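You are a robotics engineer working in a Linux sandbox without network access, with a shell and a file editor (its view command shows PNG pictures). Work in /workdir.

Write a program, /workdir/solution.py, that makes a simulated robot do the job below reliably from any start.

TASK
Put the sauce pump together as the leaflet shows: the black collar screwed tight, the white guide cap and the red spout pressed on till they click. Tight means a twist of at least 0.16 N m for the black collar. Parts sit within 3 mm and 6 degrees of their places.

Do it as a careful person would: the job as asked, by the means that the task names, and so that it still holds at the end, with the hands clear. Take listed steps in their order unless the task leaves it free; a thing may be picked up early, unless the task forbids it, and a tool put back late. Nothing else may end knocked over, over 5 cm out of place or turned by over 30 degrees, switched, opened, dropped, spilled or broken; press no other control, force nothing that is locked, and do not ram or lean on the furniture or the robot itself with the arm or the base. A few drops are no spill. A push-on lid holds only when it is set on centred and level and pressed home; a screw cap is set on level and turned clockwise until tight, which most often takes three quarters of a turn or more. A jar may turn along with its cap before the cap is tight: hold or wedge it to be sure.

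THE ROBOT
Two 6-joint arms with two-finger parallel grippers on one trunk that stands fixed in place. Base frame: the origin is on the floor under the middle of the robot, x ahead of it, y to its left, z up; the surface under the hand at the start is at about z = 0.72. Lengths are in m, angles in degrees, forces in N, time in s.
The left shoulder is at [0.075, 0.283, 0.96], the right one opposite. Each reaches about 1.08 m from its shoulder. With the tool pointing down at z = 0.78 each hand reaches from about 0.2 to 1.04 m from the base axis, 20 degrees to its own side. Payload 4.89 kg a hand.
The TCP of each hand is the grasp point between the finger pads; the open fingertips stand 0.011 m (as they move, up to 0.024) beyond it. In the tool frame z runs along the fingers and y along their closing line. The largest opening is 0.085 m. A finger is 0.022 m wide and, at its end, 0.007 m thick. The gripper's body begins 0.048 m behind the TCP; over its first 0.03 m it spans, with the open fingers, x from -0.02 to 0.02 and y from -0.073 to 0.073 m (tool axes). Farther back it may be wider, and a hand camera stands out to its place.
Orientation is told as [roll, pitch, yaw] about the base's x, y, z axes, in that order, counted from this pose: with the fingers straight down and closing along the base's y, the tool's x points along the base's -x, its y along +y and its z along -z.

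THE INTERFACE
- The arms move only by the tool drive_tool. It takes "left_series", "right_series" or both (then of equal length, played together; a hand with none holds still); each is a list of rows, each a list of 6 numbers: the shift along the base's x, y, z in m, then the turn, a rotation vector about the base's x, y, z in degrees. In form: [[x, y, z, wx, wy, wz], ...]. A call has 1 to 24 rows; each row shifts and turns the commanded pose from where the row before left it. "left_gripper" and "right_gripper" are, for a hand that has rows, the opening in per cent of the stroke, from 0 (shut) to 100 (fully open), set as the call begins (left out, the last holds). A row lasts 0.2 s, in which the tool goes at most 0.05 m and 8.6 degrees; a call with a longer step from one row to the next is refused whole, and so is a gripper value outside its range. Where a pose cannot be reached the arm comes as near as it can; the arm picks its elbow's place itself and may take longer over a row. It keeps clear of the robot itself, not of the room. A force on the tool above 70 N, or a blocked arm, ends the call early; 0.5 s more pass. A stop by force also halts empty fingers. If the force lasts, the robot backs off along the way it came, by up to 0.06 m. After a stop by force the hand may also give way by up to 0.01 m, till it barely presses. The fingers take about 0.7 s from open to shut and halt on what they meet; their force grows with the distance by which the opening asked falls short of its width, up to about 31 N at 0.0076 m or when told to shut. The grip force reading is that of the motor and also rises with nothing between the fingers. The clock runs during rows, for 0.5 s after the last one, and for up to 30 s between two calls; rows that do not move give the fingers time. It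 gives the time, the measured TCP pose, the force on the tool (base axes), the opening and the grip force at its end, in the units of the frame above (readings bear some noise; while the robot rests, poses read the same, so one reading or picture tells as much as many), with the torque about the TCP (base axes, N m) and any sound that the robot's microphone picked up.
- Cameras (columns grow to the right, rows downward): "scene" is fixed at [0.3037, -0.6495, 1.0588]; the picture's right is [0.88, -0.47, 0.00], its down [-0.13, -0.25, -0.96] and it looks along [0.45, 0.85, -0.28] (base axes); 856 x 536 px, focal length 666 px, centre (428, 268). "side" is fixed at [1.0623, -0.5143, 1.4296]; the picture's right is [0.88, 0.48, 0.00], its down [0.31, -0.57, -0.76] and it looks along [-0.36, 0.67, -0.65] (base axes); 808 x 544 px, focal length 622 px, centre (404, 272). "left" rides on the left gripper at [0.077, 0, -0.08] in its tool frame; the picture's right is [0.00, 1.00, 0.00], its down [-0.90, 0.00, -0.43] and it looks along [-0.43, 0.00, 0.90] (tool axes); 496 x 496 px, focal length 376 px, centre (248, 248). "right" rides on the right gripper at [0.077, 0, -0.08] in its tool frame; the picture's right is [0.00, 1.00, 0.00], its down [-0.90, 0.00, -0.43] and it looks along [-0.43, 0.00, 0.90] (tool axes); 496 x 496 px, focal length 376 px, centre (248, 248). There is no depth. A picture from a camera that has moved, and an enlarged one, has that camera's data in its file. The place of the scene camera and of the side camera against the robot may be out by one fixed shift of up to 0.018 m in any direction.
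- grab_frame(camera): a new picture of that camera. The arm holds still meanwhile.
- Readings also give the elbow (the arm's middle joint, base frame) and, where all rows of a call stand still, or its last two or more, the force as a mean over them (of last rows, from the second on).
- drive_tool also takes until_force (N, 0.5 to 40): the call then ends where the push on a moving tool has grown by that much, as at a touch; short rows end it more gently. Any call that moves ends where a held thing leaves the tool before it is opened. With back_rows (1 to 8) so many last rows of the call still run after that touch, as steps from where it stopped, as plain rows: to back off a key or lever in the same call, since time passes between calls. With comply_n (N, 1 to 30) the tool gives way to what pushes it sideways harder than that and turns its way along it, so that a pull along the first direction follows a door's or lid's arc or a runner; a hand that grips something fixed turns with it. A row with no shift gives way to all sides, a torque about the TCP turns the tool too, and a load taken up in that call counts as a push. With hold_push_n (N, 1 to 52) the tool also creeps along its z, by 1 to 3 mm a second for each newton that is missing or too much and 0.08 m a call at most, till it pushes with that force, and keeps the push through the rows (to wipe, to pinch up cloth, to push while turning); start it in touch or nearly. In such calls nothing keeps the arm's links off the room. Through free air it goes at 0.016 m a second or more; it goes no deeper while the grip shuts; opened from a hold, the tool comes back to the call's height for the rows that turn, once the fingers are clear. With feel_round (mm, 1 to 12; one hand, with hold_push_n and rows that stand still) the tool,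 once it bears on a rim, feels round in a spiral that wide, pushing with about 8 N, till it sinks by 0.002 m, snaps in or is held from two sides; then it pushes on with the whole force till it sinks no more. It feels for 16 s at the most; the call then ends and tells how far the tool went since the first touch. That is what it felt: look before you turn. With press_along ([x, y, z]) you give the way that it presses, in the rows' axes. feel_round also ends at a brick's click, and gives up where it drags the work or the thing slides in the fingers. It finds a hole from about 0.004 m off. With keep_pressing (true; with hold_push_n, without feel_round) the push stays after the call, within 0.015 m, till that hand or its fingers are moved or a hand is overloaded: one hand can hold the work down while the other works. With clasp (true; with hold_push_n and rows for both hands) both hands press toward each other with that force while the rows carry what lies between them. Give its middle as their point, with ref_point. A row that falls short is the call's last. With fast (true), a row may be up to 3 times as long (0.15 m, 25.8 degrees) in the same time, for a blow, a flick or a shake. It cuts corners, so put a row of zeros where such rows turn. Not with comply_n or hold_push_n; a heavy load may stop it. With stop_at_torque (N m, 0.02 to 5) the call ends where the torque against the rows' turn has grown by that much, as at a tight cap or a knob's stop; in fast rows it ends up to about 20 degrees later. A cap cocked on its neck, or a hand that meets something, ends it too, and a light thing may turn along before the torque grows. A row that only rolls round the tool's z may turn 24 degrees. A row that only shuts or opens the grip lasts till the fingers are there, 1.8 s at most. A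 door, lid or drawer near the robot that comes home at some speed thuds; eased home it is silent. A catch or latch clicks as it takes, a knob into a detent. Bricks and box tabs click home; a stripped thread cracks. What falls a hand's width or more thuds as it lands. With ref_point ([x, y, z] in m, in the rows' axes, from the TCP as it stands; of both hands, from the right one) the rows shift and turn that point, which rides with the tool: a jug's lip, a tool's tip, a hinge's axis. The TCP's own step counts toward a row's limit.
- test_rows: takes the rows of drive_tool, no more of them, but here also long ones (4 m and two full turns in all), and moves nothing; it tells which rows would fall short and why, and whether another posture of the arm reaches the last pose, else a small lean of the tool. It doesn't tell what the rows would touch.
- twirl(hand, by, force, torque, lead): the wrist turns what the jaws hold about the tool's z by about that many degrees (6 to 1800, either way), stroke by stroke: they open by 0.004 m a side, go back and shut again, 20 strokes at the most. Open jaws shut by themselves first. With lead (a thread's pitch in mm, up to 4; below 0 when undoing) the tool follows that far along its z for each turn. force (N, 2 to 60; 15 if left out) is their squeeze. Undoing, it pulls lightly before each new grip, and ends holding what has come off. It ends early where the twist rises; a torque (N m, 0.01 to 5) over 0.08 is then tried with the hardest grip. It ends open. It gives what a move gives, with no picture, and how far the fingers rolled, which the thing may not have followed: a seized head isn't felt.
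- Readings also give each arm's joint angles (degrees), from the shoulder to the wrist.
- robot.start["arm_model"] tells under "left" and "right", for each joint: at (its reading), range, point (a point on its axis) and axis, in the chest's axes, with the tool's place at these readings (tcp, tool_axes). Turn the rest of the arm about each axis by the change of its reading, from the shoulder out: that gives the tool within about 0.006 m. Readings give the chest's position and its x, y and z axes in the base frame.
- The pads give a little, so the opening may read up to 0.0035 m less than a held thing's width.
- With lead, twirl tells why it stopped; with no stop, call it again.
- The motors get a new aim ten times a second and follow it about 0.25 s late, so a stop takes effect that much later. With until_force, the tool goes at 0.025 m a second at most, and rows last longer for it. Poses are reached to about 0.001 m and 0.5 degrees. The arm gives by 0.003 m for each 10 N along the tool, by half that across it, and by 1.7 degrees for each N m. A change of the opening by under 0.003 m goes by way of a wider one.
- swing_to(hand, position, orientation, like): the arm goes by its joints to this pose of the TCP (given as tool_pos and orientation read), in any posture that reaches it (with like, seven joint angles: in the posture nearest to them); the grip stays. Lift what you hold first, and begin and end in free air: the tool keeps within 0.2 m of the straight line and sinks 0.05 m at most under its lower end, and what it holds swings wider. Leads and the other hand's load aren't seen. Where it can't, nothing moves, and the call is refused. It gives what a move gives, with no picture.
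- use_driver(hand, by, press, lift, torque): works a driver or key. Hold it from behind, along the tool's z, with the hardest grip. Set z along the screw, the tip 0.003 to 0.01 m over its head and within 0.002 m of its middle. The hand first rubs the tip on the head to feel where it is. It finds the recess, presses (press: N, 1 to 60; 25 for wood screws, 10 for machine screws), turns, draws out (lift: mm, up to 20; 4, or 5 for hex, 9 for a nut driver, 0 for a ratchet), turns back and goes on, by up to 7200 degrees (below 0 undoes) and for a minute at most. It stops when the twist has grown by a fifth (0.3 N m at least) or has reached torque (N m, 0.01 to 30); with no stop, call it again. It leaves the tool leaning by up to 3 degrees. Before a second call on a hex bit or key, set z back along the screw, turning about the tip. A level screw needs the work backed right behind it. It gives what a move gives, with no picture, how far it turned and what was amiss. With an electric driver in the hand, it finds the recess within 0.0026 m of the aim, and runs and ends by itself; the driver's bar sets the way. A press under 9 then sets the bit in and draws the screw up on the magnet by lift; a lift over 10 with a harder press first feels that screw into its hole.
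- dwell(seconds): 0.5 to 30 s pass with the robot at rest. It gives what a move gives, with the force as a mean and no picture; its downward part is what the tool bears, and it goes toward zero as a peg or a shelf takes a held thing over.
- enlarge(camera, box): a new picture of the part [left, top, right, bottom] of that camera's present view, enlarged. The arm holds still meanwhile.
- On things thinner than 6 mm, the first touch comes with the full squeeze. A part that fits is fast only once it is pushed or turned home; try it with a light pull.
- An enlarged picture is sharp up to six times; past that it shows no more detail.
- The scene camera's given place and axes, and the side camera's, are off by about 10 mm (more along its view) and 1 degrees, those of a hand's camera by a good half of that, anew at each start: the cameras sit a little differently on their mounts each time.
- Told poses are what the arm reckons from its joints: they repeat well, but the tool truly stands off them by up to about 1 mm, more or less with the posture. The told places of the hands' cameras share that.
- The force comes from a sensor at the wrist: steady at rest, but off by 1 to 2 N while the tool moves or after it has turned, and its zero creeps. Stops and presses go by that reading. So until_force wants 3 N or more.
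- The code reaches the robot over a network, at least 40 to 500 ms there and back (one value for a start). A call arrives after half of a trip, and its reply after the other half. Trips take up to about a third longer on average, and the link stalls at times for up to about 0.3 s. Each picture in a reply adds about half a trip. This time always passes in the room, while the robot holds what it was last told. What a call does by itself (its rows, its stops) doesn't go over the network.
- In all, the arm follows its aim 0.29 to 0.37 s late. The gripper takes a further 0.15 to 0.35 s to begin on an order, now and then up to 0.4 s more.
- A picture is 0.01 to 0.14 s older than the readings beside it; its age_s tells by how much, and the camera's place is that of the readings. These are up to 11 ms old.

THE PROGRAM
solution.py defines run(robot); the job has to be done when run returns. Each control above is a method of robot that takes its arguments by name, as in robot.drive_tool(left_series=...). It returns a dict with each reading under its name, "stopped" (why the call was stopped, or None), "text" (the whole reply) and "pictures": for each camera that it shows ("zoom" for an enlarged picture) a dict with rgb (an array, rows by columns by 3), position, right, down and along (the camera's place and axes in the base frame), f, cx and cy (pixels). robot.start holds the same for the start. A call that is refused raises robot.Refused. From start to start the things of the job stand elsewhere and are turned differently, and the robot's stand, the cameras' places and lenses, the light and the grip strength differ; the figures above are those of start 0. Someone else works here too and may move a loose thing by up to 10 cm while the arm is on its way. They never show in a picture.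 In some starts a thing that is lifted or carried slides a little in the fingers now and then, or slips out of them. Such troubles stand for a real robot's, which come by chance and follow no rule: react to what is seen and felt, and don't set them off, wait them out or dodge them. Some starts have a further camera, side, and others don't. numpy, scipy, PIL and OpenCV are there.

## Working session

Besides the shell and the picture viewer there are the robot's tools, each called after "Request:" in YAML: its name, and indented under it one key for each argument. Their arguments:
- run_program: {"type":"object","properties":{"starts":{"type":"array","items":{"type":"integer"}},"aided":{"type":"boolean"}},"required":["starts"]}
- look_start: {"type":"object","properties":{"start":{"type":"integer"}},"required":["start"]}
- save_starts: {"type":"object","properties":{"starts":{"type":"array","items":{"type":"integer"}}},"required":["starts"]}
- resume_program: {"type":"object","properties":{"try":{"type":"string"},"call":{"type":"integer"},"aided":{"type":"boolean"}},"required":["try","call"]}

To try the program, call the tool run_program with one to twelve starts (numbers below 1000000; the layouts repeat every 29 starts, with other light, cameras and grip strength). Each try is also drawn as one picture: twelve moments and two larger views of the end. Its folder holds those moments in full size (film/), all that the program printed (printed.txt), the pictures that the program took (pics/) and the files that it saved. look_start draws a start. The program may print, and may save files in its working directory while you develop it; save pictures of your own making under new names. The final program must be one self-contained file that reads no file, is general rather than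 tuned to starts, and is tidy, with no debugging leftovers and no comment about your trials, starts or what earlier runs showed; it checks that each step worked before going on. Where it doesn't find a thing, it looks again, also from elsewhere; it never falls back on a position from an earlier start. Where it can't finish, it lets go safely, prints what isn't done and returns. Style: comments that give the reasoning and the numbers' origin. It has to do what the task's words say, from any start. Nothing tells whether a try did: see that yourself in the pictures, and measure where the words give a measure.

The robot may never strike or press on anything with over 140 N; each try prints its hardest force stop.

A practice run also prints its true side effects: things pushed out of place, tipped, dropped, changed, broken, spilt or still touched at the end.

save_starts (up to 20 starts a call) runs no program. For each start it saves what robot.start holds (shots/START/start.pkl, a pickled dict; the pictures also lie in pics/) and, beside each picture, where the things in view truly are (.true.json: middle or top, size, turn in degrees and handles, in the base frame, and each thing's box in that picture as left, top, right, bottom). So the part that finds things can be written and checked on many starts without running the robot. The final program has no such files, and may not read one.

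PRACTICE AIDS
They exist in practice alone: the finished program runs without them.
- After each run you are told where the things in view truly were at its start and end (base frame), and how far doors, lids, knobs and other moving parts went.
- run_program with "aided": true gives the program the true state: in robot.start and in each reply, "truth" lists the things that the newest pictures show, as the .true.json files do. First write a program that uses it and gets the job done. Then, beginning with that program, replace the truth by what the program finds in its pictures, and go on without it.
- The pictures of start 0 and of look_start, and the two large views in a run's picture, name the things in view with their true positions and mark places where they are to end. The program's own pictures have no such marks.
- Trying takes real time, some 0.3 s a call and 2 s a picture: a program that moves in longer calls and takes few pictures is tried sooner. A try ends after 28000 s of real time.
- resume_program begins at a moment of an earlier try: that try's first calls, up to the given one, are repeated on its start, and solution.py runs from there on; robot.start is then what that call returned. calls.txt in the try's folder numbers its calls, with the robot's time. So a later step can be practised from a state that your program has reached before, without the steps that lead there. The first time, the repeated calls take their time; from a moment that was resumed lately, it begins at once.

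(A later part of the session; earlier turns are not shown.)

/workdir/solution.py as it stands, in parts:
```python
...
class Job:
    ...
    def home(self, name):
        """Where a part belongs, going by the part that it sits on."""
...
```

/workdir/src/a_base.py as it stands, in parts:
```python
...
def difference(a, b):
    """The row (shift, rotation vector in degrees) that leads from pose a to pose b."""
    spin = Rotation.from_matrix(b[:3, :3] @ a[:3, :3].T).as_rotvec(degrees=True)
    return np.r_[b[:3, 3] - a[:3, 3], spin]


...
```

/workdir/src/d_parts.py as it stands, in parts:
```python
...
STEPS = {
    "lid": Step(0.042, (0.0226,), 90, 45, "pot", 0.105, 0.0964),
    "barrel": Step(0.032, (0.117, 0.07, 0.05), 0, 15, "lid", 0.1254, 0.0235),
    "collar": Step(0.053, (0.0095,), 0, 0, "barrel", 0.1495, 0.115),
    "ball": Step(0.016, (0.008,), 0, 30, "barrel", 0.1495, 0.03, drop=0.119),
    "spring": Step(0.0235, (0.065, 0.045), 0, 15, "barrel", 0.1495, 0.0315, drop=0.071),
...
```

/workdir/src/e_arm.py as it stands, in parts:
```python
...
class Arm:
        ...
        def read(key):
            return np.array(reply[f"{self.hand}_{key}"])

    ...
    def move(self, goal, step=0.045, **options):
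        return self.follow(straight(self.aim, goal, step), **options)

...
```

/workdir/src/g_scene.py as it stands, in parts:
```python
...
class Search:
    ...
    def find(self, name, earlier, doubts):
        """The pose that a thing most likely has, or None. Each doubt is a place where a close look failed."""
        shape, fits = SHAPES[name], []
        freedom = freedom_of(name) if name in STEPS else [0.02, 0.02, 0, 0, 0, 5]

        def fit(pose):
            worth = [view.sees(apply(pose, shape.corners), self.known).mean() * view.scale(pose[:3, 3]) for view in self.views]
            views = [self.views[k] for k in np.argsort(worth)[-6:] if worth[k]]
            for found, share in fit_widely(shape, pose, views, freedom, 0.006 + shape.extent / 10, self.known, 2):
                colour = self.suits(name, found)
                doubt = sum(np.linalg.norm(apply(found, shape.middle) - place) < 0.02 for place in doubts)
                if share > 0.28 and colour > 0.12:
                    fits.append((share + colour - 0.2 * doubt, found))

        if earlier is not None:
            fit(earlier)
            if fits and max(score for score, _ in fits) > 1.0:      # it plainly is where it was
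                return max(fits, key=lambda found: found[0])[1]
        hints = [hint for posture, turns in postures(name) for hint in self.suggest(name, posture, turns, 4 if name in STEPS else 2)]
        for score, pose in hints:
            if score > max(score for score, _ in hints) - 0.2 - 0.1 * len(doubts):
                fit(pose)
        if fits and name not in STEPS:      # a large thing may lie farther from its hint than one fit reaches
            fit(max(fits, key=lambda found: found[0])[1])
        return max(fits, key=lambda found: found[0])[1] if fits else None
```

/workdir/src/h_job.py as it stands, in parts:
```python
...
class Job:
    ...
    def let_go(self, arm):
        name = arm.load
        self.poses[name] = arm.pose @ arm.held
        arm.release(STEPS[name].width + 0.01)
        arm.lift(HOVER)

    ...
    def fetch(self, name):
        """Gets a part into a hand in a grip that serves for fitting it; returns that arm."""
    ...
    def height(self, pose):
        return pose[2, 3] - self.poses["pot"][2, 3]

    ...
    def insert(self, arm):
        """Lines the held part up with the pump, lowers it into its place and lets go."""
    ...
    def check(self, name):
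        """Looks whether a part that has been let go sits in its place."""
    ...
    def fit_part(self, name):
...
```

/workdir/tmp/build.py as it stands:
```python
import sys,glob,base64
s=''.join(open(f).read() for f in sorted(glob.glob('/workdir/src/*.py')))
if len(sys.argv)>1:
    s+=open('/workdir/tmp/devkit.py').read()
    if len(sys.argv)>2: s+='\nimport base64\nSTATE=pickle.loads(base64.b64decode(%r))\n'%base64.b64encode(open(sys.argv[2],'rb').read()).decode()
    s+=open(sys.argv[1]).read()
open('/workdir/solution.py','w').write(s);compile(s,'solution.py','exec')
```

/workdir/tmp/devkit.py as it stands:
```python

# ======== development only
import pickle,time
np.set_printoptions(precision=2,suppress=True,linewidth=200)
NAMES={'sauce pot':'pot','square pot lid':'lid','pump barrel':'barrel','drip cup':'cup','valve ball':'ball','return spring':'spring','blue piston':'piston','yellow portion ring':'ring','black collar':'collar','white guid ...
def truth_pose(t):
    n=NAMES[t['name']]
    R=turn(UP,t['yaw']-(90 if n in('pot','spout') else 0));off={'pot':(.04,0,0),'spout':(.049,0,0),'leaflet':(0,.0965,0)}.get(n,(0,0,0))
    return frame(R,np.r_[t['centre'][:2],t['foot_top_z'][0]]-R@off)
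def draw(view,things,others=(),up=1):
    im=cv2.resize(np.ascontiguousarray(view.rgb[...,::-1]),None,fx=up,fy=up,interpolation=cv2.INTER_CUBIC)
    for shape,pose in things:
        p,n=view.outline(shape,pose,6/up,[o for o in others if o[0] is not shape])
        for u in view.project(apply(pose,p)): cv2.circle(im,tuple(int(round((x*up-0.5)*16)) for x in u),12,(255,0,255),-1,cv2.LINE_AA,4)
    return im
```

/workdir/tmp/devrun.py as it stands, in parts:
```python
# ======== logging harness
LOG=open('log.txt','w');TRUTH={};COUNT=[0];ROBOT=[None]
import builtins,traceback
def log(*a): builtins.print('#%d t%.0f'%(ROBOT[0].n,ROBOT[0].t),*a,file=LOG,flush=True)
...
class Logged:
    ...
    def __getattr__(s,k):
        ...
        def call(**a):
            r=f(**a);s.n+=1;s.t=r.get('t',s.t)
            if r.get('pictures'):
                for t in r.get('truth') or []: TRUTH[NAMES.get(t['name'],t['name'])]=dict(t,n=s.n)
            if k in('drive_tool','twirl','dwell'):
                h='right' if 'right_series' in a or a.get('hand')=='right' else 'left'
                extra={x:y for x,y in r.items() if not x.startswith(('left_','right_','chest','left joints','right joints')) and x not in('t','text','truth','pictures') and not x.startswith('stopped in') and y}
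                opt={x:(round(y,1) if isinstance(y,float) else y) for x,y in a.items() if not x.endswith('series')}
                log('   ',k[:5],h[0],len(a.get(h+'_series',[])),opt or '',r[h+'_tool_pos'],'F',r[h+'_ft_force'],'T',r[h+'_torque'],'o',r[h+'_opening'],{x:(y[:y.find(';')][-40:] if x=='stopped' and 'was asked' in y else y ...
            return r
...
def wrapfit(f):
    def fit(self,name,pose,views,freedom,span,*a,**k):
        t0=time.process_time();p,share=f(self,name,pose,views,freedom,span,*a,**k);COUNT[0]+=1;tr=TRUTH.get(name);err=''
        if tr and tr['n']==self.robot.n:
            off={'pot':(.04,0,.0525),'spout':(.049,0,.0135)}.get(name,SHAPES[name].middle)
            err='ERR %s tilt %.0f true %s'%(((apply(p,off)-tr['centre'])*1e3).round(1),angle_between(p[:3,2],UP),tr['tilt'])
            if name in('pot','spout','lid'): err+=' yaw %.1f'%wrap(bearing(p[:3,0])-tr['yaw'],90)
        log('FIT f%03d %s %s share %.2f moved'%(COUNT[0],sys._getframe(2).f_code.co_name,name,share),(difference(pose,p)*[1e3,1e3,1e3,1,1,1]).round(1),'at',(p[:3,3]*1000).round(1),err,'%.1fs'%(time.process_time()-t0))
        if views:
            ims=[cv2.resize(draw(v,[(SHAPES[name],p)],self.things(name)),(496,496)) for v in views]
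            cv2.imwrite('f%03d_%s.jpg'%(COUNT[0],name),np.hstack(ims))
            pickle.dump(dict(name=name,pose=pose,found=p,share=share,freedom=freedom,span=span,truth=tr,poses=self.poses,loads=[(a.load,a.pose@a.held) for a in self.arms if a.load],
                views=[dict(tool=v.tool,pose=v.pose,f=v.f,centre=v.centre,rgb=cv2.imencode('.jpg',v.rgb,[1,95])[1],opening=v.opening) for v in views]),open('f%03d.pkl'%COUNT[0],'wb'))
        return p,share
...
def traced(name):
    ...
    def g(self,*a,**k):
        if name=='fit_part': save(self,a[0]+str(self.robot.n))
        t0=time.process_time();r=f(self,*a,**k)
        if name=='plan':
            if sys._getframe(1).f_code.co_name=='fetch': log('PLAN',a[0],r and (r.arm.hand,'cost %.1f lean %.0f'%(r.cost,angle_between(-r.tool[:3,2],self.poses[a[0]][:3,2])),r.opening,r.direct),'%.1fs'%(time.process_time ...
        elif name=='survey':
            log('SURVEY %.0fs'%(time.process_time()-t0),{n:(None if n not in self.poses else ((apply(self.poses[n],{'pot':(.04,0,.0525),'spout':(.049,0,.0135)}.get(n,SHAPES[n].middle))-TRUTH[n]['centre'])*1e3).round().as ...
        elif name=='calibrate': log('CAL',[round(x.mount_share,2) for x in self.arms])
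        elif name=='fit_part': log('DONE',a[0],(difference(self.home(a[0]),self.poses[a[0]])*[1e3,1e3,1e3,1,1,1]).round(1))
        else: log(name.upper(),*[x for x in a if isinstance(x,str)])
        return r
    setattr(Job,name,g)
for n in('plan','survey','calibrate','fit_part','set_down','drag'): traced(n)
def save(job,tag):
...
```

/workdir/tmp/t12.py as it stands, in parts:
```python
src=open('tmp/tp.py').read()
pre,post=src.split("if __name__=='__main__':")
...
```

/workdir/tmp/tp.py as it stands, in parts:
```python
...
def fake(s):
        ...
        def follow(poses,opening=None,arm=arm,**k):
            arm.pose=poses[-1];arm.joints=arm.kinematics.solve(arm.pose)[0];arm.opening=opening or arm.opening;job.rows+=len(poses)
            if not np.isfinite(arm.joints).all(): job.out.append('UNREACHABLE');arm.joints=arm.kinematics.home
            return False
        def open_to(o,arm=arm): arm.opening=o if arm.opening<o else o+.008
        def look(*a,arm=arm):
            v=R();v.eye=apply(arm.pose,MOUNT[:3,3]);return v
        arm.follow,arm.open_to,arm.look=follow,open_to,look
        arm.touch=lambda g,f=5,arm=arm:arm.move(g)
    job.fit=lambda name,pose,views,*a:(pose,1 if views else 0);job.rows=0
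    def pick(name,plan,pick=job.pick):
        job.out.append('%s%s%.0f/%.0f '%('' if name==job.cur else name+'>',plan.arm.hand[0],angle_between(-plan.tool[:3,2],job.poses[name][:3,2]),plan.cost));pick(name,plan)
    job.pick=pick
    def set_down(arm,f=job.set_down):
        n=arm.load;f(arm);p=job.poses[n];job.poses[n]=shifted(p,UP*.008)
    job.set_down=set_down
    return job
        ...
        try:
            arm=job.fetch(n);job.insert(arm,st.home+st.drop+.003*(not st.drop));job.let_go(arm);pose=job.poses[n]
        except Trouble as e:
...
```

```bash
cd /workdir; python3 - <<'E'
import re
p='src/g_scene.py';s=open(p).read()
s=s.replace("""            if fits and max(score for score, _ in fits) > 1.0:      # it plainly is where it was
""","""            # No wrong fit of a part scores over 0.9, and none of a large thing over 1.2.
            if fits and max(score for score, _ in fits) > (1.0 if name in STEPS else 1.25):
""")
open(p,'w').write(s)
p='tmp/devrun.py';s=open(p).read()
s=s.replace("sys._getframe(2).f_code.co_name,name,share)","[c for c in (sys._getframe(k).f_code.co_name for k in(1,2,3)) if c not in('measure','look_at')][0],name,share)")
s=s.replace("""        elif name=='fit_part': log('DONE',a[0],(difference(self.home(a[0]),self.poses[a[0]])*[1e3,1e3,1e3,1,1,1]).round(1))
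""","""        elif name=='fit_part': log('DONE',a[0])
        elif name=='lower': log('LOWER',a[0].load,r,'rest %.1f'%((self.height(a[0].pose@a[0].held)-a[2])*1e3))
        elif name=='check': log('CHECK',a[0],r)
""")
s=s.replace("'set_down','drag'): traced(n)","'set_down','drag','lower','check'): traced(n)")
s=s.replace("""        t0=time.process_time();r=f(self,*a,**k)
        if name=='plan':""","""        if name=='fit_part' and a[0] in('ball','spring') and a[0] not in self.lookouts and BORE:
            self.lookouts[a[0]]=self.lookouts['collar'];keep=dict(self.poses);log('EMPTY BORE');self.check(a[0]);self.poses=keep;del self.lookouts[a[0]]
        t0=time.process_time();r=f(self,*a,**k)
        if name=='plan':""")
s=s.replace("LOG=open(","BORE=True\nLOG=open(")
open(p,'w').write(s)
p='tmp/tp.py';s=open(p).read()
s=s.replace("arm.pose=poses[-1];arm.joints","arm.aim=arm.pose=(poses or [arm.pose])[-1];arm.heard+='snap';arm.joints")
s=s.replace("arm.touch=lambda g,f=5,arm=arm:arm.move(g)","arm.twirl=lambda d,arm=arm:(d,True)")
s=s.replace("arm=job.fetch(n);job.insert(arm,st.home+st.drop+.003*(not st.drop));job.let_go(arm);pose=job.poses[n]","job.fit_part(n);continue")
s=s.replace("job.fit=lambda name,pose,views,*a:(pose,1 if views else 0);job.rows=0","job.fit=lambda name,pose,views,*a:(pose,1 if views else 0);job.rows=0")
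open(p,'w').write(s)
E
export OMP_NUM_THREADS=1 OPENBLAS_NUM_THREADS=1; (timeout 550 python3 tmp/tp.py 0 1 2 4 > tmp/o1.txt 2>&1 &) ; timeout 550 python3 tmp/tp.py 9 13 14; sleep 20; cat tmp/o1.txt
```

```text
9 DRAG[-38.  18.] lid:l0/1 barr:l15/2 coll:l0/1 ball:l0/2 spri:r15/2 pist:l15/1 cap:l15/3 ring:l0/3 cup:l45/4 spou:r15/3  1434 23s
13 lid:l0/1 barr:l15/3 coll:l0/1 ball:l0/2 spri:l0/0 pist:l0/0 cap:r30/7 l0/2 ring:l0/1 cup:l0/0 spou:l15/3  1482 20s
14 lid:l0/1 barr:l0/1 coll:l0/1 ball:l0/2 spri:r90/11 l0/0 pist:l90/19 l90/20 l0/0 cap:l0/2 ring:l0/2 cup:l0/2 spou:l0/1  1663 32s
0 lid:l0/1 barr:l0/1 coll:r15/6 l0/1 ball:r15/3 spri:l0/1 pist:l0/0 cap:l0/2 ring:r15/5 cup:l0/1 spou:l0/2  1671 19s
1 lid:l0/1 barr:l30/5 l15/2 coll:l15/6 l0/1 ball:l0/2 spri:l0/1 pist:l0/1 cap:l0/2 ring:l0/2 cup:l15/2 spou:l0/2  1416 22s
2 lid:l0/1 barr:l30/6 l0/1 coll:l0/1 ball:l15/5 spri:r90/11 l0/0 pist:l0/0 cap:l0/2 ring:l0/2 cup:l0/1 spou:l0/1  1574 20s
4 DRAG[-39.  16.] lid:l0/1 barr:l0/1 coll:l0/1 ball:l0/2 spri:l0/0 pist:r15/2 cap:r15/3 ring:l0/1 cup:r45/4 spou:l0/1  1540 18s
```

```bash
cd /workdir; python3 - <<'E'
p='tmp/devrun.py';s=open(p).read()
s=s.replace("            r=f(**a);s.n+=1;","            if s.t>1700: raise SystemError('time')\n            r=f(**a);s.n+=1;")
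open(p,'w').write(s)
E
python3 tmp/build.py tmp/devrun.py
```

```text
(no output)
```

Request:
run_program:
  starts: [0,1,2,4,9,14]
  aided: true

```text
start 0: the program crashed; ended at 106 s after 46 calls; force stops 0; side effects: none; picture: runs/017_start0/film.png
truly, at the start (base frame, m): sauce pot middle [0.823, 0.162, 0.772], turned 72.0 degrees; square pot lid middle [0.715, 0.45, 0.742], turned 178.0 degrees; pump barrel middle [0.666, 0.342, 0.791], turned -65.0 degrees; drip cup middle [0.943, 0.337, 0.735], turned -97.0 degrees; valve ball middle [0.9, -0.055, 0.736], turned 73.0 degrees; return spring middle [0.766, -0.128, 0.77], turned -16.0 degrees; blue piston middle [0.724, -0.146, 0.769], turned -87.0 degrees; yellow portion ring middle [0.962, -0.039, 0.727], turned 85.0 degrees; black collar middle [0.888, -0.157, 0.737], turned 59.0 degrees; white guide cap middle [0.718, -0.063, 0.734], turned 100.0 degrees; red spout middle [0.667, -0.247, 0.733], turned -50.0 degrees; pump parts board middle [0.75, -0.085, 0.734], turned -90.0 degrees; pot lid board middle [0.75, 0.395, 0.736], turned -90.0 degrees; sauce board middle [0.755, -0.19, 0.614], turned -90.0 degrees
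truly, at the end (base frame, m): sauce pot middle [0.823, 0.162, 0.772], turned 72.0 degrees; square pot lid middle [0.785, 0.174, 0.831], turned 162.0 degrees; pump barrel middle [0.666, 0.342, 0.791], turned -65.0 degrees; drip cup middle [0.943, 0.337, 0.735], turned -97.0 degrees; valve ball middle [0.9, -0.055, 0.736], turned 73.0 degrees; return spring middle [0.766, -0.128, 0.77], turned -16.0 degrees; blue piston middle [0.724, -0.146, 0.769], turned -87.0 degrees; yellow portion ring middle [0.962, -0.039, 0.727], turned 85.0 degrees; black collar middle [0.888, -0.157, 0.737], turned 59.0 degrees; white guide cap middle [0.718, -0.063, 0.734], turned 100.0 degrees; red spout middle [0.667, -0.247, 0.733], turned -50.0 degrees; pot lid board middle [0.75, 0.395, 0.736], turned -90.0 degrees; pump parts board middle [0.75, -0.085, 0.734], turned -90.0 degrees; leaflet middle [1.12, 0.223, 0.853], turned -94.0 degrees
Traceback (most recent call last):
  File "solution.py", line 1807, in run
    try: job.work()
         ~~~~~~~~^^
  File "solution.py", line 1708, in work
    if name not in self.fitted and not self.persist(name, self.fit_part, name):
                                       ~~~~~~~~~~~~^^^^^^^^^^^^^^^^^^^^^^^^^^^
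  File "solution.py", line 1684, in persist
    action(*arguments)
    ~~~~~~^^^^^^^^^^^^
  File "solution.py", line 1779, in g
    if name=='fit_part': save(self,a[0]+str(self.robot.n))
                         ~~~~^^^^^^^^^^^^^^^^^^^^^^^^^^^^^
  File "solution.py", line 1796, in save
    pickle.dump(dict(n=job.robot.n,model=MODEL,arms=[{k:v for k,v in vars(a).items() if k not in('robot','kinematics')} for a in job.arms],job={k:v for k,v in vars(job).items() if k not in('robot','arms')}),open('state_'+tag+'.pkl','wb'))
    ~~~~~~~~~~~^^^^^^^^^^^^^^^^^^^^^^^^^^^^^^^^^^^^^^^^^^^^^^^^^^^^^^^^^^^^^^^^^^^^^^^^^^^^^^^^^^^^^^^^^^^^^^^^^^^^^^^^^^^^^^^^^^^^^^^^^^^^^^^^^^^^^^^^^^^^^^^^^^^^^^^^^^^^^^^^^^^^^^^^^^^^^^^^^^^^^^^^^^^^^^^^^^^^^^^^^^^^^^^^^^^^^^^^^^^^^^^
_pickle.PicklingError: Can't pickle <class '<run_path>.Arm'>: import of module '<run_path>' failed

start 1: the program crashed; ended at 109 s after 46 calls; force stops 0; side effects: none; picture: runs/017_start1/film.png
truly, at the start (base frame, m): sauce pot middle [0.794, 0.052, 0.772], turned -129.0 degrees; square pot lid middle [0.859, 0.356, 0.742], turned 140.0 degrees; pump barrel middle [0.996, 0.115, 0.783], turned -145.0 degrees; drip cup middle [0.991, 0.252, 0.743], turned 140.0 degrees; valve ball middle [0.472, 0.027, 0.736], turned -32.0 degrees; return spring middle [0.493, -0.017, 0.77], turned 38.0 degrees; blue piston middle [0.721, -0.121, 0.769], turned -152.0 degrees; yellow portion ring middle [0.647, 0.02, 0.727], turned -25.0 degrees; black collar middle [0.355, -0.05, 0.734], turned 80.0 degrees; white guide cap middle [0.559, -0.074, 0.734], turned 1.0 degrees; red spout middle [0.59, 0.133, 0.733], turned -131.0 degrees; pump parts board middle [0.541, -0.095, 0.734], turned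 -135.0 degrees
truly, at the end (base frame, m): sauce pot middle [0.794, 0.052, 0.772], turned -129.0 degrees; square pot lid middle [0.825, 0.026, 0.831], turned 141.0 degrees; pump barrel middle [0.996, 0.115, 0.783], turned -145.0 degrees; drip cup middle [0.991, 0.252, 0.743], turned 140.0 degrees; valve ball middle [0.472, 0.027, 0.736], turned -32.0 degrees; return spring middle [0.493, -0.017, 0.77], turned 38.0 degrees; blue piston middle [0.721, -0.121, 0.769], turned -152.0 degrees; yellow portion ring middle [0.647, 0.02, 0.727], turned -25.0 degrees; black collar middle [0.355, -0.05, 0.734], turned 80.0 degrees; white guide cap middle [0.559, -0.074, 0.734], turned 1.0 degrees; red spout middle [0.59, 0.133, 0.733], turned -131.0 degrees; leaflet middle [1.029, -0.053, 0.853], turned -136.0 degrees; pot lid board middle [0.88, 0.244, 0.736], turned -135.0 degrees; pump parts board middle [0.541, -0.095, 0.734], turned -135.0 degrees; take-away box right side middle [0.702, 0.219, 0.611], turned to 0.0 degrees (shut 90.0, open 0.0); take-away box right back ear middle [0.621, 0.138, 0.611], turned to 0.0 degrees (shut 90.0, open 0.0)
truly, parts that move: take-away box right front ear turns from 90 (shut) to 0 (open) degrees: -0 at the start, -0 to -0 on the way, -0 at the end; take-away box right side turns from 90 (shut) to 0 (open) degrees: 0 at the start, 0 to 0 on the way, 0 at the end; take-away box right back ear turns from 90 (shut) to 0 (open) degrees: 0 at the start, 0 to 0 on the way, 0 at the end
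Traceback (most recent call last):
  File "solution.py", line 1807, in run
    try: job.work()
         ~~~~~~~~^^
  File "solution.py", line 1708, in work
    if name not in self.fitted and not self.persist(name, self.fit_part, name):
                                       ~~~~~~~~~~~~^^^^^^^^^^^^^^^^^^^^^^^^^^^
  File "solution.py", line 1684, in persist
    action(*arguments)
    ~~~~~~^^^^^^^^^^^^
  File "solution.py", line 1779, in g
    if name=='fit_part': save(self,a[0]+str(self.robot.n))
                         ~~~~^^^^^^^^^^^^^^^^^^^^^^^^^^^^^
  File "solution.py", line 1796, in save
    pickle.dump(dict(n=job.robot.n,model=MODEL,arms=[{k:v for k,v in vars(a).items() if k not in('robot','kinematics')} for a in job.arms],job={k:v for k,v in vars(job).items() if k not in('robot','arms')}),open('state_'+tag+'.pkl','wb'))
    ~~~~~~~~~~~^^^^^^^^^^^^^^^^^^^^^^^^^^^^^^^^^^^^^^^^^^^^^^^^^^^^^^^^^^^^^^^^^^^^^^^^^^^^^^^^^^^^^^^^^^^^^^^^^^^^^^^^^^^^^^^^^^^^^^^^^^^^^^^^^^^^^^^^^^^^^^^^^^^^^^^^^^^^^^^^^^^^^^^^^^^^^^^^^^^^^^^^^^^^^^^^^^^^^^^^^^^^^^^^^^^^^^^^^^^^^^^
_pickle.PicklingError: Can't pickle <class '<run_path>.Arm'>: import of module '<run_path>' failed

start 2: the program crashed; ended at 122 s after 46 calls; force stops 0; side effects: none; picture: runs/017_start2/film.png
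truly, at the start (base frame, m): sauce pot middle [0.711, 0.135, 0.772], turned -140.0 degrees; square pot lid middle [0.864, 0.45, 0.741], turned -133.0 degrees; pump barrel middle [1.074, 0.36, 0.783], turned 27.0 degrees; drip cup middle [0.863, 0.16, 0.739], turned -137.0 degrees; valve ball middle [0.872, 0.119, 0.728], turned -142.0 degrees; return spring middle [0.621, -0.218, 0.731], turned 41.0 degrees; blue piston middle [0.506, 0.021, 0.769], turned 168.0 degrees; yellow portion ring middle [0.534, -0.141, 0.735], turned 6.0 degrees; black collar middle [0.369, -0.067, 0.729], turned -65.0 degrees; white guide cap middle [0.619, 0.264, 0.726], turned -112.0 degrees; red spout middle [0.852, 0.019, 0.733], turned 123.0 degrees; pump parts board middle [0.541, -0.025, 0.734], turned -135.0 degrees
truly, at the end (base frame, m): sauce pot middle [0.711, 0.135, 0.772], turned -140.0 degrees; square pot lid middle [0.737, 0.104, 0.831], turned -140.0 degrees; pump barrel middle [1.074, 0.36, 0.783], turned 27.0 degrees; drip cup middle [0.863, 0.16, 0.739], turned -137.0 degrees; valve ball middle [0.872, 0.119, 0.728], turned -142.0 degrees; return spring middle [0.621, -0.218, 0.731], turned 41.0 degrees; blue piston middle [0.506, 0.021, 0.769], turned 168.0 degrees; yellow portion ring middle [0.534, -0.141, 0.735], turned 6.0 degrees; black collar middle [0.369, -0.067, 0.729], turned -65.0 degrees; white guide cap middle [0.619, 0.264, 0.726], turned -112.0 degrees; red spout middle [0.852, 0.019, 0.733], turned 123.0 degrees; pump parts board middle [0.541, -0.025, 0.734], turned -135.0 degrees; pot lid board middle [0.88, 0.315, 0.736], turned -135.0 degrees; leaflet middle [0.999, -0.068, 0.853], turned -135.0 degrees
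Traceback (most recent call last):
  File "solution.py", line 1807, in run
    try: job.work()
         ~~~~~~~~^^
  File "solution.py", line 1708, in work
    if name not in self.fitted and not self.persist(name, self.fit_part, name):
                                       ~~~~~~~~~~~~^^^^^^^^^^^^^^^^^^^^^^^^^^^
  File "solution.py", line 1684, in persist
    action(*arguments)
    ~~~~~~^^^^^^^^^^^^
  File "solution.py", line 1779, in g
    if name=='fit_part': save(self,a[0]+str(self.robot.n))
                         ~~~~^^^^^^^^^^^^^^^^^^^^^^^^^^^^^
  File "solution.py", line 1796, in save
    pickle.dump(dict(n=job.robot.n,model=MODEL,arms=[{k:v for k,v in vars(a).items() if k not in('robot','kinematics')} for a in job.arms],job={k:v for k,v in vars(job).items() if k not in('robot','arms')}),open('state_'+tag+'.pkl','wb'))
    ~~~~~~~~~~~^^^^^^^^^^^^^^^^^^^^^^^^^^^^^^^^^^^^^^^^^^^^^^^^^^^^^^^^^^^^^^^^^^^^^^^^^^^^^^^^^^^^^^^^^^^^^^^^^^^^^^^^^^^^^^^^^^^^^^^^^^^^^^^^^^^^^^^^^^^^^^^^^^^^^^^^^^^^^^^^^^^^^^^^^^^^^^^^^^^^^^^^^^^^^^^^^^^^^^^^^^^^^^^^^^^^^^^^^^^^^^^
_pickle.PicklingError: Can't pickle <class '<run_path>.Arm'>: import of module '<run_path>' failed

start 4: the program crashed; ended at 198 s after 76 calls; force stops 0; side effects: none; picture: runs/017_start4/film.png
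truly, at the start (base frame, m): sauce pot middle [0.842, 0.111, 0.772], turned -133.0 degrees; square pot lid middle [0.953, 0.354, 0.742], turned -27.0 degrees; pump barrel middle [0.751, 0.244, 0.783], turned -25.0 degrees; drip cup middle [1.008, 0.027, 0.735], turned -168.0 degrees; valve ball middle [0.479, 0.04, 0.728], turned 98.0 degrees; return spring middle [0.685, 0.168, 0.762], turned -103.0 degrees; blue piston middle [0.921, -0.041, 0.761], turned 132.0 degrees; yellow portion ring middle [0.739, -0.037, 0.735], turned -130.0 degrees; black collar middle [0.637, -0.056, 0.737], turned -54.0 degrees; white guide cap middle [0.734, -0.202, 0.732], turned 42.0 degrees; red spout middle [0.551, -0.163, 0.739], turned -81.0 degrees; pump parts board middle [0.647, -0.06, 0.734], turned -135.0 degrees
truly, at the end (base frame, m): sauce pot middle [0.818, 0.062, 0.772], turned -135.0 degrees; square pot lid middle [0.846, 0.034, 0.831], turned -45.0 degrees; pump barrel middle [0.751, 0.244, 0.783], turned -25.0 degrees; drip cup middle [1.008, 0.027, 0.735], turned -168.0 degrees; valve ball middle [0.479, 0.04, 0.728], turned 98.0 degrees; return spring middle [0.685, 0.168, 0.762], turned -103.0 degrees; blue piston middle [0.921, -0.041, 0.761], turned 132.0 degrees; yellow portion ring middle [0.739, -0.037, 0.735], turned -130.0 degrees; black collar middle [0.637, -0.056, 0.737], turned -54.0 degrees; white guide cap middle [0.734, -0.202, 0.732], turned 42.0 degrees; red spout middle [0.551, -0.163, 0.739], turned -81.0 degrees; pump parts board middle [0.647, -0.06, 0.734], turned -135.0 degrees; leaflet middle [1.052, -0.155, 0.853], turned -135.0 degrees; pot lid board middle [1.015, 0.257, 0.736], turned -135.0 degrees
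#33 t91 looking round: the pot is not where it was expected
Traceback (most recent call last):
  File "solution.py", line 1807, in run
    try: job.work()
         ~~~~~~~~^^
  File "solution.py", line 1708, in work
    if name not in self.fitted and not self.persist(name, self.fit_part, name):
                                       ~~~~~~~~~~~~^^^^^^^^^^^^^^^^^^^^^^^^^^^
  File "solution.py", line 1684, in persist
    action(*arguments)
    ~~~~~~^^^^^^^^^^^^
  File "solution.py", line 1779, in g
    if name=='fit_part': save(self,a[0]+str(self.robot.n))
                         ~~~~^^^^^^^^^^^^^^^^^^^^^^^^^^^^^
  File "solution.py", line 1796, in save
    pickle.dump(dict(n=job.robot.n,model=MODEL,arms=[{k:v for k,v in vars(a).items() if k not in('robot','kinematics')} for a in job.arms],job={k:v for k,v in vars(job).items() if k not in('robot','arms')}),open('state_'+tag+'.pkl','wb'))
    ~~~~~~~~~~~^^^^^^^^^^^^^^^^^^^^^^^^^^^^^^^^^^^^^^^^^^^^^^^^^^^^^^^^^^^^^^^^^^^^^^^^^^^^^^^^^^^^^^^^^^^^^^^^^^^^^^^^^^^^^^^^^^^^^^^^^^^^^^^^^^^^^^^^^^^^^^^^^^^^^^^^^^^^^^^^^^^^^^^^^^^^^^^^^^^^^^^^^^^^^^^^^^^^^^^^^^^^^^^^^^^^^^^^^^^^^^^
_pickle.PicklingError: Can't pickle <class '<run_path>.Arm'>: import of module '<run_path>' failed

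start 9: the program crashed; ended at 139 s after 55 calls; force stops 0; side effects: none; picture: runs/017_start9/film.png
truly, at the start (base frame, m): sauce pot middle [0.857, 0.06, 0.772], turned -135.0 degrees; square pot lid middle [0.871, 0.304, 0.742], turned 41.0 degrees; pump barrel middle [0.719, 0.201, 0.783], turned -121.0 degrees; drip cup middle [1.078, 0.266, 0.743], turned -57.0 degrees; valve ball middle [0.66, 0.053, 0.736], turned 101.0 degrees; return spring middle [0.871, -0.125, 0.762], turned 116.0 degrees; blue piston middle [0.503, -0.17, 0.761], turned 108.0 degrees; yellow portion ring middle [0.706, 0.063, 0.727], turned -117.0 degrees; black collar middle [0.554, -0.109, 0.737], turned -79.0 degrees; white guide cap middle [0.621, 0.162, 0.726], turned 27.0 degrees; red spout middle [0.773, -0.187, 0.738], turned -74.0 degrees; pump parts board middle [0.647, -0.06, 0.734], turned -135.0 degrees
truly, at the end (base frame, m): sauce pot middle [0.821, 0.076, 0.772], turned -135.0 degrees; square pot lid middle [0.849, 0.048, 0.831], turned 45.0 degrees; pump barrel middle [0.719, 0.201, 0.783], turned -121.0 degrees; drip cup middle [1.078, 0.266, 0.743], turned -57.0 degrees; valve ball middle [0.66, 0.053, 0.736], turned 101.0 degrees; return spring middle [0.871, -0.125, 0.762], turned 116.0 degrees; blue piston middle [0.503, -0.17, 0.761], turned 108.0 degrees; yellow portion ring middle [0.706, 0.063, 0.727], turned -117.0 degrees; black collar middle [0.554, -0.109, 0.737], turned -79.0 degrees; white guide cap middle [0.621, 0.162, 0.726], turned 27.0 degrees; red spout middle [0.773, -0.187, 0.738], turned -74.0 degrees; pump parts board middle [0.647, -0.06, 0.734], turned -135.0 degrees; pot lid board middle [0.967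, 0.251, 0.736], turned -131.0 degrees; leaflet middle [1.144, -0.091, 0.853], turned -133.0 degrees
Traceback (most recent call last):
  File "solution.py", line 1807, in run
    try: job.work()
         ~~~~~~~~^^
  File "solution.py", line 1708, in work
    if name not in self.fitted and not self.persist(name, self.fit_part, name):
                                       ~~~~~~~~~~~~^^^^^^^^^^^^^^^^^^^^^^^^^^^
  File "solution.py", line 1684, in persist
    action(*arguments)
    ~~~~~~^^^^^^^^^^^^
  File "solution.py", line 1779, in g
    if name=='fit_part': save(self,a[0]+str(self.robot.n))
                         ~~~~^^^^^^^^^^^^^^^^^^^^^^^^^^^^^
  File "solution.py", line 1796, in save
    pickle.dump(dict(n=job.robot.n,model=MODEL,arms=[{k:v for k,v in vars(a).items() if k not in('robot','kinematics')} for a in job.arms],job={k:v for k,v in vars(job).items() if k not in('robot','arms')}),open('state_'+tag+'.pkl','wb'))
    ~~~~~~~~~~~^^^^^^^^^^^^^^^^^^^^^^^^^^^^^^^^^^^^^^^^^^^^^^^^^^^^^^^^^^^^^^^^^^^^^^^^^^^^^^^^^^^^^^^^^^^^^^^^^^^^^^^^^^^^^^^^^^^^^^^^^^^^^^^^^^^^^^^^^^^^^^^^^^^^^^^^^^^^^^^^^^^^^^^^^^^^^^^^^^^^^^^^^^^^^^^^^^^^^^^^^^^^^^^^^^^^^^^^^^^^^^^
_pickle.PicklingError: Can't pickle <class '<run_path>.Arm'>: import of module '<run_path>' failed

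start 14: the program crashed; ended at 119 s after 46 calls; force stops 0; side effects: none; picture: runs/017_start14/film.png
truly, at the start (base frame, m): sauce pot middle [0.787, 0.083, 0.772], turned 67.0 degrees; square pot lid middle [0.891, 0.445, 0.742], turned -44.0 degrees; pump barrel middle [0.618, 0.155, 0.783], turned 166.0 degrees; drip cup middle [0.968, 0.293, 0.743], turned -134.0 degrees; valve ball middle [0.41, 0.054, 0.736], turned -77.0 degrees; return spring middle [0.439, -0.153, 0.731], turned 137.0 degrees; blue piston middle [0.741, -0.003, 0.733], turned -65.0 degrees; yellow portion ring middle [0.554, -0.189, 0.735], turned -134.0 degrees; black collar middle [0.38, -0.032, 0.735], turned -42.0 degrees; white guide cap middle [0.734, -0.084, 0.726], turned 57.0 degrees; red spout middle [0.529, 0.023, 0.741], turned 95.0 degrees; pump parts board middle [0.541, -0.025, 0.734], turned -135.0 degrees; pot lid board middle [0.925, 0.331, 0.736], turned -129.0 degrees
truly, at the end (base frame, m): sauce pot middle [0.787, 0.083, 0.772], turned 67.0 degrees; square pot lid middle [0.75, 0.098, 0.831], turned -113.0 degrees; pump barrel middle [0.618, 0.155, 0.783], turned 166.0 degrees; drip cup middle [0.968, 0.293, 0.743], turned -134.0 degrees; valve ball middle [0.41, 0.054, 0.736], turned -77.0 degrees; return spring middle [0.439, -0.153, 0.731], turned 137.0 degrees; blue piston middle [0.741, -0.003, 0.733], turned -65.0 degrees; yellow portion ring middle [0.554, -0.189, 0.735], turned -134.0 degrees; black collar middle [0.38, -0.032, 0.735], turned -42.0 degrees; white guide cap middle [0.734, -0.084, 0.726], turned 57.0 degrees; red spout middle [0.529, 0.023, 0.741], turned 95.0 degrees; pump parts board middle [0.541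, -0.025, 0.734], turned -135.0 degrees; leaflet middle [0.972, -0.116, 0.853], turned -137.0 degrees; pot lid board middle [0.925, 0.331, 0.736], turned -129.0 degrees
Traceback (most recent call last):
  File "solution.py", line 1807, in run
    try: job.work()
         ~~~~~~~~^^
  File "solution.py", line 1708, in work
    if name not in self.fitted and not self.persist(name, self.fit_part, name):
                                       ~~~~~~~~~~~~^^^^^^^^^^^^^^^^^^^^^^^^^^^
  File "solution.py", line 1684, in persist
    action(*arguments)
    ~~~~~~^^^^^^^^^^^^
  File "solution.py", line 1779, in g
    if name=='fit_part': save(self,a[0]+str(self.robot.n))
                         ~~~~^^^^^^^^^^^^^^^^^^^^^^^^^^^^^
  File "solution.py", line 1796, in save
    pickle.dump(dict(n=job.robot.n,model=MODEL,arms=[{k:v for k,v in vars(a).items() if k not in('robot','kinematics')} for a in job.arms],job={k:v for k,v in vars(job).items() if k not in('robot','arms')}),open('state_'+tag+'.pkl','wb'))
    ~~~~~~~~~~~^^^^^^^^^^^^^^^^^^^^^^^^^^^^^^^^^^^^^^^^^^^^^^^^^^^^^^^^^^^^^^^^^^^^^^^^^^^^^^^^^^^^^^^^^^^^^^^^^^^^^^^^^^^^^^^^^^^^^^^^^^^^^^^^^^^^^^^^^^^^^^^^^^^^^^^^^^^^^^^^^^^^^^^^^^^^^^^^^^^^^^^^^^^^^^^^^^^^^^^^^^^^^^^^^^^^^^^^^^^^^^^
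_pickle.PicklingError: Can't pickle <class '<run_path>.Arm'>: import of module '<run_path>' failed
```

```bash
cd /workdir; grep -v "^ *File\|Traceback\|~~\|\^\^" runs/017_start4/log.txt | cut -c1-230 | head -90
```

```text
#4 t0 CAL [0.97, 0.95]
#5 t7     drive r 10  [0.4197, -0.4193, 1.0998] F [0.4, 0.4, -0.4] T [-0.05, 0.05, 0.02] o 0.0852 
#6 t9     drive l 7 {'left_gripper': 100.0} [0.5197, 0.3596, 1.1197] F [0.8, 0.1, 0.0] T [-0.09, 0.11, 0.03] o 0.0852 
#8 t12     drive l 9 {'left_gripper': 100.0} [0.6594, 0.1596, 1.1003] F [-0.7, 0.3, -0.1] T [-0.07, -0.1, 0.01] o 0.0852 
#10 t15     drive l 10 {'left_gripper': 100.0} [0.7996, 0.4203, 1.0994] F [0.0, -0.1, 0.5] T [-0.01, 0.0, -0.01] o 0.0852 
#12 t20     drive l 19 {'left_gripper': 100.0} [0.9405, 0.4602, 1.0806] F [-2.7, -0.6, 0.0] T [0.05, -0.21, 0.12] o 0.0852 
#14 t26     drive l 24 {'left_gripper': 100.0} [0.9412, 0.2859, 1.0822] F [0.1, 0.4, 0.5] T [-0.05, 0.06, -0.09] o 0.0852 
#15 t31     drive l 19 {'left_gripper': 100.0} [0.9201, 0.16, 1.0808] F [3.1, 1.0, 0.8] T [-0.15, 0.32, -0.24] o 0.0852 
#17 t37     drive l 22  [0.42, 0.4201, 1.1004] F [0.3, 0.0, 0.4] T [-0.02, 0.03, -0.01] o 0.0852 
#18 t40     drive r 14 {'right_gripper': 100.0} [0.3999, 0.0004, 1.1201] F [-0.4, 0.7, -0.1] T [-0.1, -0.06, 0.03] o 0.0852 
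#20 t43     drive r 9 {'right_gripper': 100.0} [0.5007, -0.22, 1.1001] F [-0.7, 0.7, -0.5] T [-0.12, -0.1, 0.04] o 0.0852 
#22 t46     drive r 10 {'right_gripper': 100.0} [0.7804, -0.1798, 1.1] F [0.2, -0.1, -0.2] T [0.01, 0.02, 0.0] o 0.0852 
#24 t52     drive r 22 {'right_gripper': 100.0} [0.6994, -0.0804, 1.0996] F [-2.4, 4.8, -0.8] T [-0.76, -0.35, -0.24] o 0.0852 
#25 t52 SURVEY 19s {'parts board': [0, 1, 0], 'lid board': [-1, 1, 0], 'pot': [0, 1, 1], 'lid': [0, 0, 1], 'barrel': [0, 0, -1], 'collar': [0, 0, 0], 'ball': [0, 0, 0], 'spring': [1, -1, 0], 'piston': [0, 0, -1], 'cap': [0, 0, -4]
#26 t80     drive r 24  [0.445, -0.4106, 1.1085] F [0.4, 0.8, -0.5] T [-0.13, 0.07, 0.0] o 0.0852 
#27 t81     drive r 3  [0.4193, -0.4213, 1.1002] F [0.7, 0.1, -0.2] T [0.01, 0.09, 0.02] o 0.0852 
#28 t85     drive l 17 {'left_gripper': 29.4} [0.8151, 0.1098, 0.9286] F [1.1, 0.5, 0.4] T [-0.1, 0.11, -0.01] o 0.0256 
#29 t85 FIT f001 fit pot share 0.80 moved [-0.1 -0.7 -0.   0.  -0.  -0.1] at [871.1  84.2 720. ] ERR [-0.1  0.6  0.5] tilt 0 true 0 yaw -0.1 0.4s
#30 t87     drive l 2  [0.8147, 0.1099, 0.8586] F [0.6, 0.2, 0.9] T [-0.06, 0.01, -0.02] o 0.0256 
#31 t89     drive l 7 {'until_force': 5} [0.8152, 0.1097, 0.8504] F [0.4, 0.1, 1.2] T [-0.02, 0.04, -0.01] o 0.0256 {'stopped': 'the tool changed by as much as was asked'}
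#32 t91     drive l 7  [0.8148, 0.1099, 0.9506] F [0.4, 0.3, -0.6] T [-0.05, 0.08, -0.04] o 0.0256 
#33 t91 FIT f002 fit pot share 0.13 moved [ 0.1 -0.4  0.   0.   0.   0.1] at [871.3  83.8 720. ] ERR [24.  49.1  0.5] tilt 0 true 0 yaw 1.9 0.4s
#33 t91 PRINT looking round: the pot is not where it was expected
#34 t93     drive l 1 {'left_gripper': 39.5} [0.8148, 0.1099, 0.9506] F [0.4, 0.1, -0.4] T [-0.05, 0.08, -0.03] o 0.0336 
#35 t95     drive l 4  [0.8149, 0.1097, 1.0002] F [0.8, 0.7, -0.7] T [-0.12, 0.13, -0.02] o 0.0336 
#36 t98     drive l 14 {'left_gripper': 100.0} [0.4907, 0.3867, 1.1202] F [0.2, 0.2, -0.6] T [-0.05, 0.07, 0.02] o 0.0852 
#38 t101     drive l 9 {'left_gripper': 100.0} [0.6313, 0.1872, 1.0998] F [-1.3, 0.2, 0.3] T [0.01, -0.12, 0.01] o 0.0852 
#40 t104     drive l 10 {'left_gripper': 100.0} [0.7702, 0.4477, 1.1001] F [-1.1, 0.1, -0.5] T [-0.01, -0.1, 0.04] o 0.0852 
#42 t109     drive l 19 {'left_gripper': 100.0} [0.9107, 0.4875, 1.0795] F [-3.8, -0.5, -1.0] T [0.1, -0.37, 0.15] o 0.0852 
#44 t115     drive l 24 {'left_gripper': 100.0} [0.9126, 0.3197, 1.0801] F [-1.0, 0.5, -0.2] T [-0.04, -0.1, -0.07] o 0.0852 
#45 t120     drive l 20 {'left_gripper': 100.0} [0.8908, 0.1874, 1.0791] F [1.9, 0.9, -0.1] T [-0.1, 0.15, -0.19] o 0.0852 
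#47 t126     drive l 22  [0.4195, 0.4195, 1.0992] F [-0.6, 0.4, -0.1] T [-0.02, -0.04, 0.02] o 0.0852 
#48 t129     drive r 14 {'right_gripper': 100.0} [0.3699, 0.0266, 1.1205] F [-1.1, 0.9, -0.8] T [-0.15, -0.14, 0.07] o 0.0852 
#50 t132     drive r 9 {'right_gripper': 100.0} [0.471, -0.1937, 1.1005] F [-1.0, 0.4, -0.4] T [-0.05, -0.12, 0.04] o 0.0852 
#52 t135     drive r 10 {'right_gripper': 100.0} [0.7507, -0.1525, 1.1] F [0.0, 0.2, -0.3] T [-0.03, -0.02, 0.0] o 0.0852 
#54 t141     drive r 22 {'right_gripper': 100.0} [0.671, -0.0543, 1.1002] F [-2.0, 4.8, -0.8] T [-0.73, -0.3, -0.21] o 0.0852 
#55 t141 SURVEY 11s {'parts board': [-1, 1, 0], 'lid board': [-1, 1, 0], 'pot': [-1, 0, 1], 'lid': [0, 0, 1], 'barrel': [0, 0, 0], 'collar': [0, 0, 0], 'ball': [0, 0, 0], 'spring': [0, -1, 1], 'piston': [0, 0, -1], 'cap': [0, 1, -
#56 t159     drive r 24  [0.45, -0.406, 1.1093] F [0.2, 0.9, -0.5] T [-0.12, 0.03, 0.0] o 0.0852 
#57 t161     drive r 4  [0.4204, -0.4208, 1.1001] F [0.3, 0.0, -0.5] T [0.0, 0.04, 0.01] o 0.0852 
#58 t165     drive l 17 {'left_gripper': 100.0} [0.9054, 0.3668, 0.899] F [-2.5, -0.3, -0.1] T [0.11, -0.23, 0.05] o 0.0852 
#60 t169     drive l 15 {'left_gripper': 100.0} [0.904, 0.3486, 0.8983] F [0.6, 0.7, -0.2] T [-0.1, 0.08, -0.06] o 0.0852 
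#61 t169 FIT f003 fit lid share 0.77 moved [ 0.3 -0.1 -0.1  0.   0.4 -0.1] at [953.  354.  728.2] ERR [ 0.  -0.1  0.7] tilt 0 true 0 yaw 0.2 0.7s
#61 t169 FIT f004 fit lid share 0.77 moved [0.2 0.  0.  0.  0.  0.1] at [953.1 354.  728. ] ERR [ 0.1 -0.   0.5] tilt 0 true 0 yaw 0.3 0.4s
#61 t169 PLAN lid ('left', 'cost 0.8 lean 0', 0.058, True) 0.1s
#62 t173     drive l 3 {'left_gripper': 68.2} [0.9524, 0.3548, 0.8219] F [0.7, 0.4, -1.1] T [-0.09, 0.1, -0.02] o 0.0583 
#63 t173 FIT f005 fit lid share 0.63 moved [-0.1 -0.1 -0.  -0.   0.   0. ] at [953.  353.9 728. ] ERR [ 0.  -0.1  0.5] tilt 0 true 0 yaw 0.3 0.3s
#64 t174     drive l 1  [0.9526, 0.3539, 0.8077] F [1.1, 0.1, -0.5] T [-0.03, 0.16, -0.02] o 0.0583 
#65 t177     drive l 9 {'until_force': 5} [0.9527, 0.354, 0.7631] F [0.2, 0.1, -0.1] T [-0.05, 0.0, 0.0] o 0.0583 
#66 t179     drive l 1 {'left_gripper': 40.0} [0.9528, 0.3539, 0.7633] F [-0.6, 0.0, -0.2] T [-0.09, -0.15, 0.0] o 0.042 
#67 t180     drive l 3  [0.9527, 0.3538, 0.7826] F [0.3, 0.2, -2.9] T [-0.02, 0.04, 0.01] o 0.042 
#68 t184     drive l 13  [0.8456, 0.0344, 0.9143] F [-0.7, 0.3, -3.0] T [-0.04, -0.09, 0.01] o 0.042 
#69 t184 FIT f006 fit lid share 0.81 moved [ 0.6  0.  -0.4  0.2 -0.1 -0.1] at [846.1  34.3 878.6] ERR [ 0.2  0.3 -0.9] tilt 0 true 0 yaw 0.3 0.4s
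#70 t184 FIT f007 fit pot share 0.85 moved [ 0.6  0.1 -0.   0.  -0.  -0.2] at [846.4  33.9 720. ] ERR [-0.1  0.   0.5] tilt 0 true 0 yaw 0.3 0.4s
#71 t186     drive l 1  [0.8457, 0.0343, 0.9154] F [-0.2, 0.2, -3.0] T [-0.04, -0.03, 0.02] o 0.042 
#72 t192     drive l 24 {'until_force': 6} [0.8456, 0.0336, 0.856] F [-0.2, 0.0, -2.2] T [0.03, -0.05, -0.01] o 0.042 
#73 t194     drive l 9 {'until_force': 6} [0.8459, 0.0338, 0.852] F [-0.4, -0.4, -1.6] T [0.07, -0.01, 0.0] o 0.042 {'stopped': 'the tool changed by as much as was asked'}
#73 t194 LOWER lid True rest -0.1
#74 t196     drive l 1 {'left_gripper': 61.2} [0.8459, 0.0338, 0.852] F [-0.4, -0.2, 0.1] T [0.03, -0.05, 0.01] o 0.0524 
#75 t197     drive l 4  [0.8458, 0.0338, 0.9116] F [0.3, -0.4, -0.7] T [0.05, 0.05, 0.01] o 0.0528 
#76 t197 FIT f008 fit lid share 0.85 moved [ 0.3  0.4 -0.4  0.  -0.1  0. ] at [846.6  34.3 816. ] ERR [ 0.6  0.2 -0.5] tilt 0 true 0 yaw 0.3 0.5s
#76 t197 CHECK lid True
#76 t197 DONE lid
    try: job.work()
    if name not in self.fitted and not self.persist(name, self.fit_part, name):
    action(*arguments)
    if name=='fit_part': save(self,a[0]+str(self.robot.n))
    pickle.dump(dict(n=job.robot.n,model=MODEL,arms=[{k:v for k,v in vars(a).items() if k not in('robot','kinematics')} for a in job.arms],job={k:v for k,v in vars(job).items() if k not in('robot','arms')}),open('state_'+tag+'.pkl
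_pickle.PicklingError: Can't pickle <class '<run_path>.Arm'>: import of module '<run_path>' failed
```

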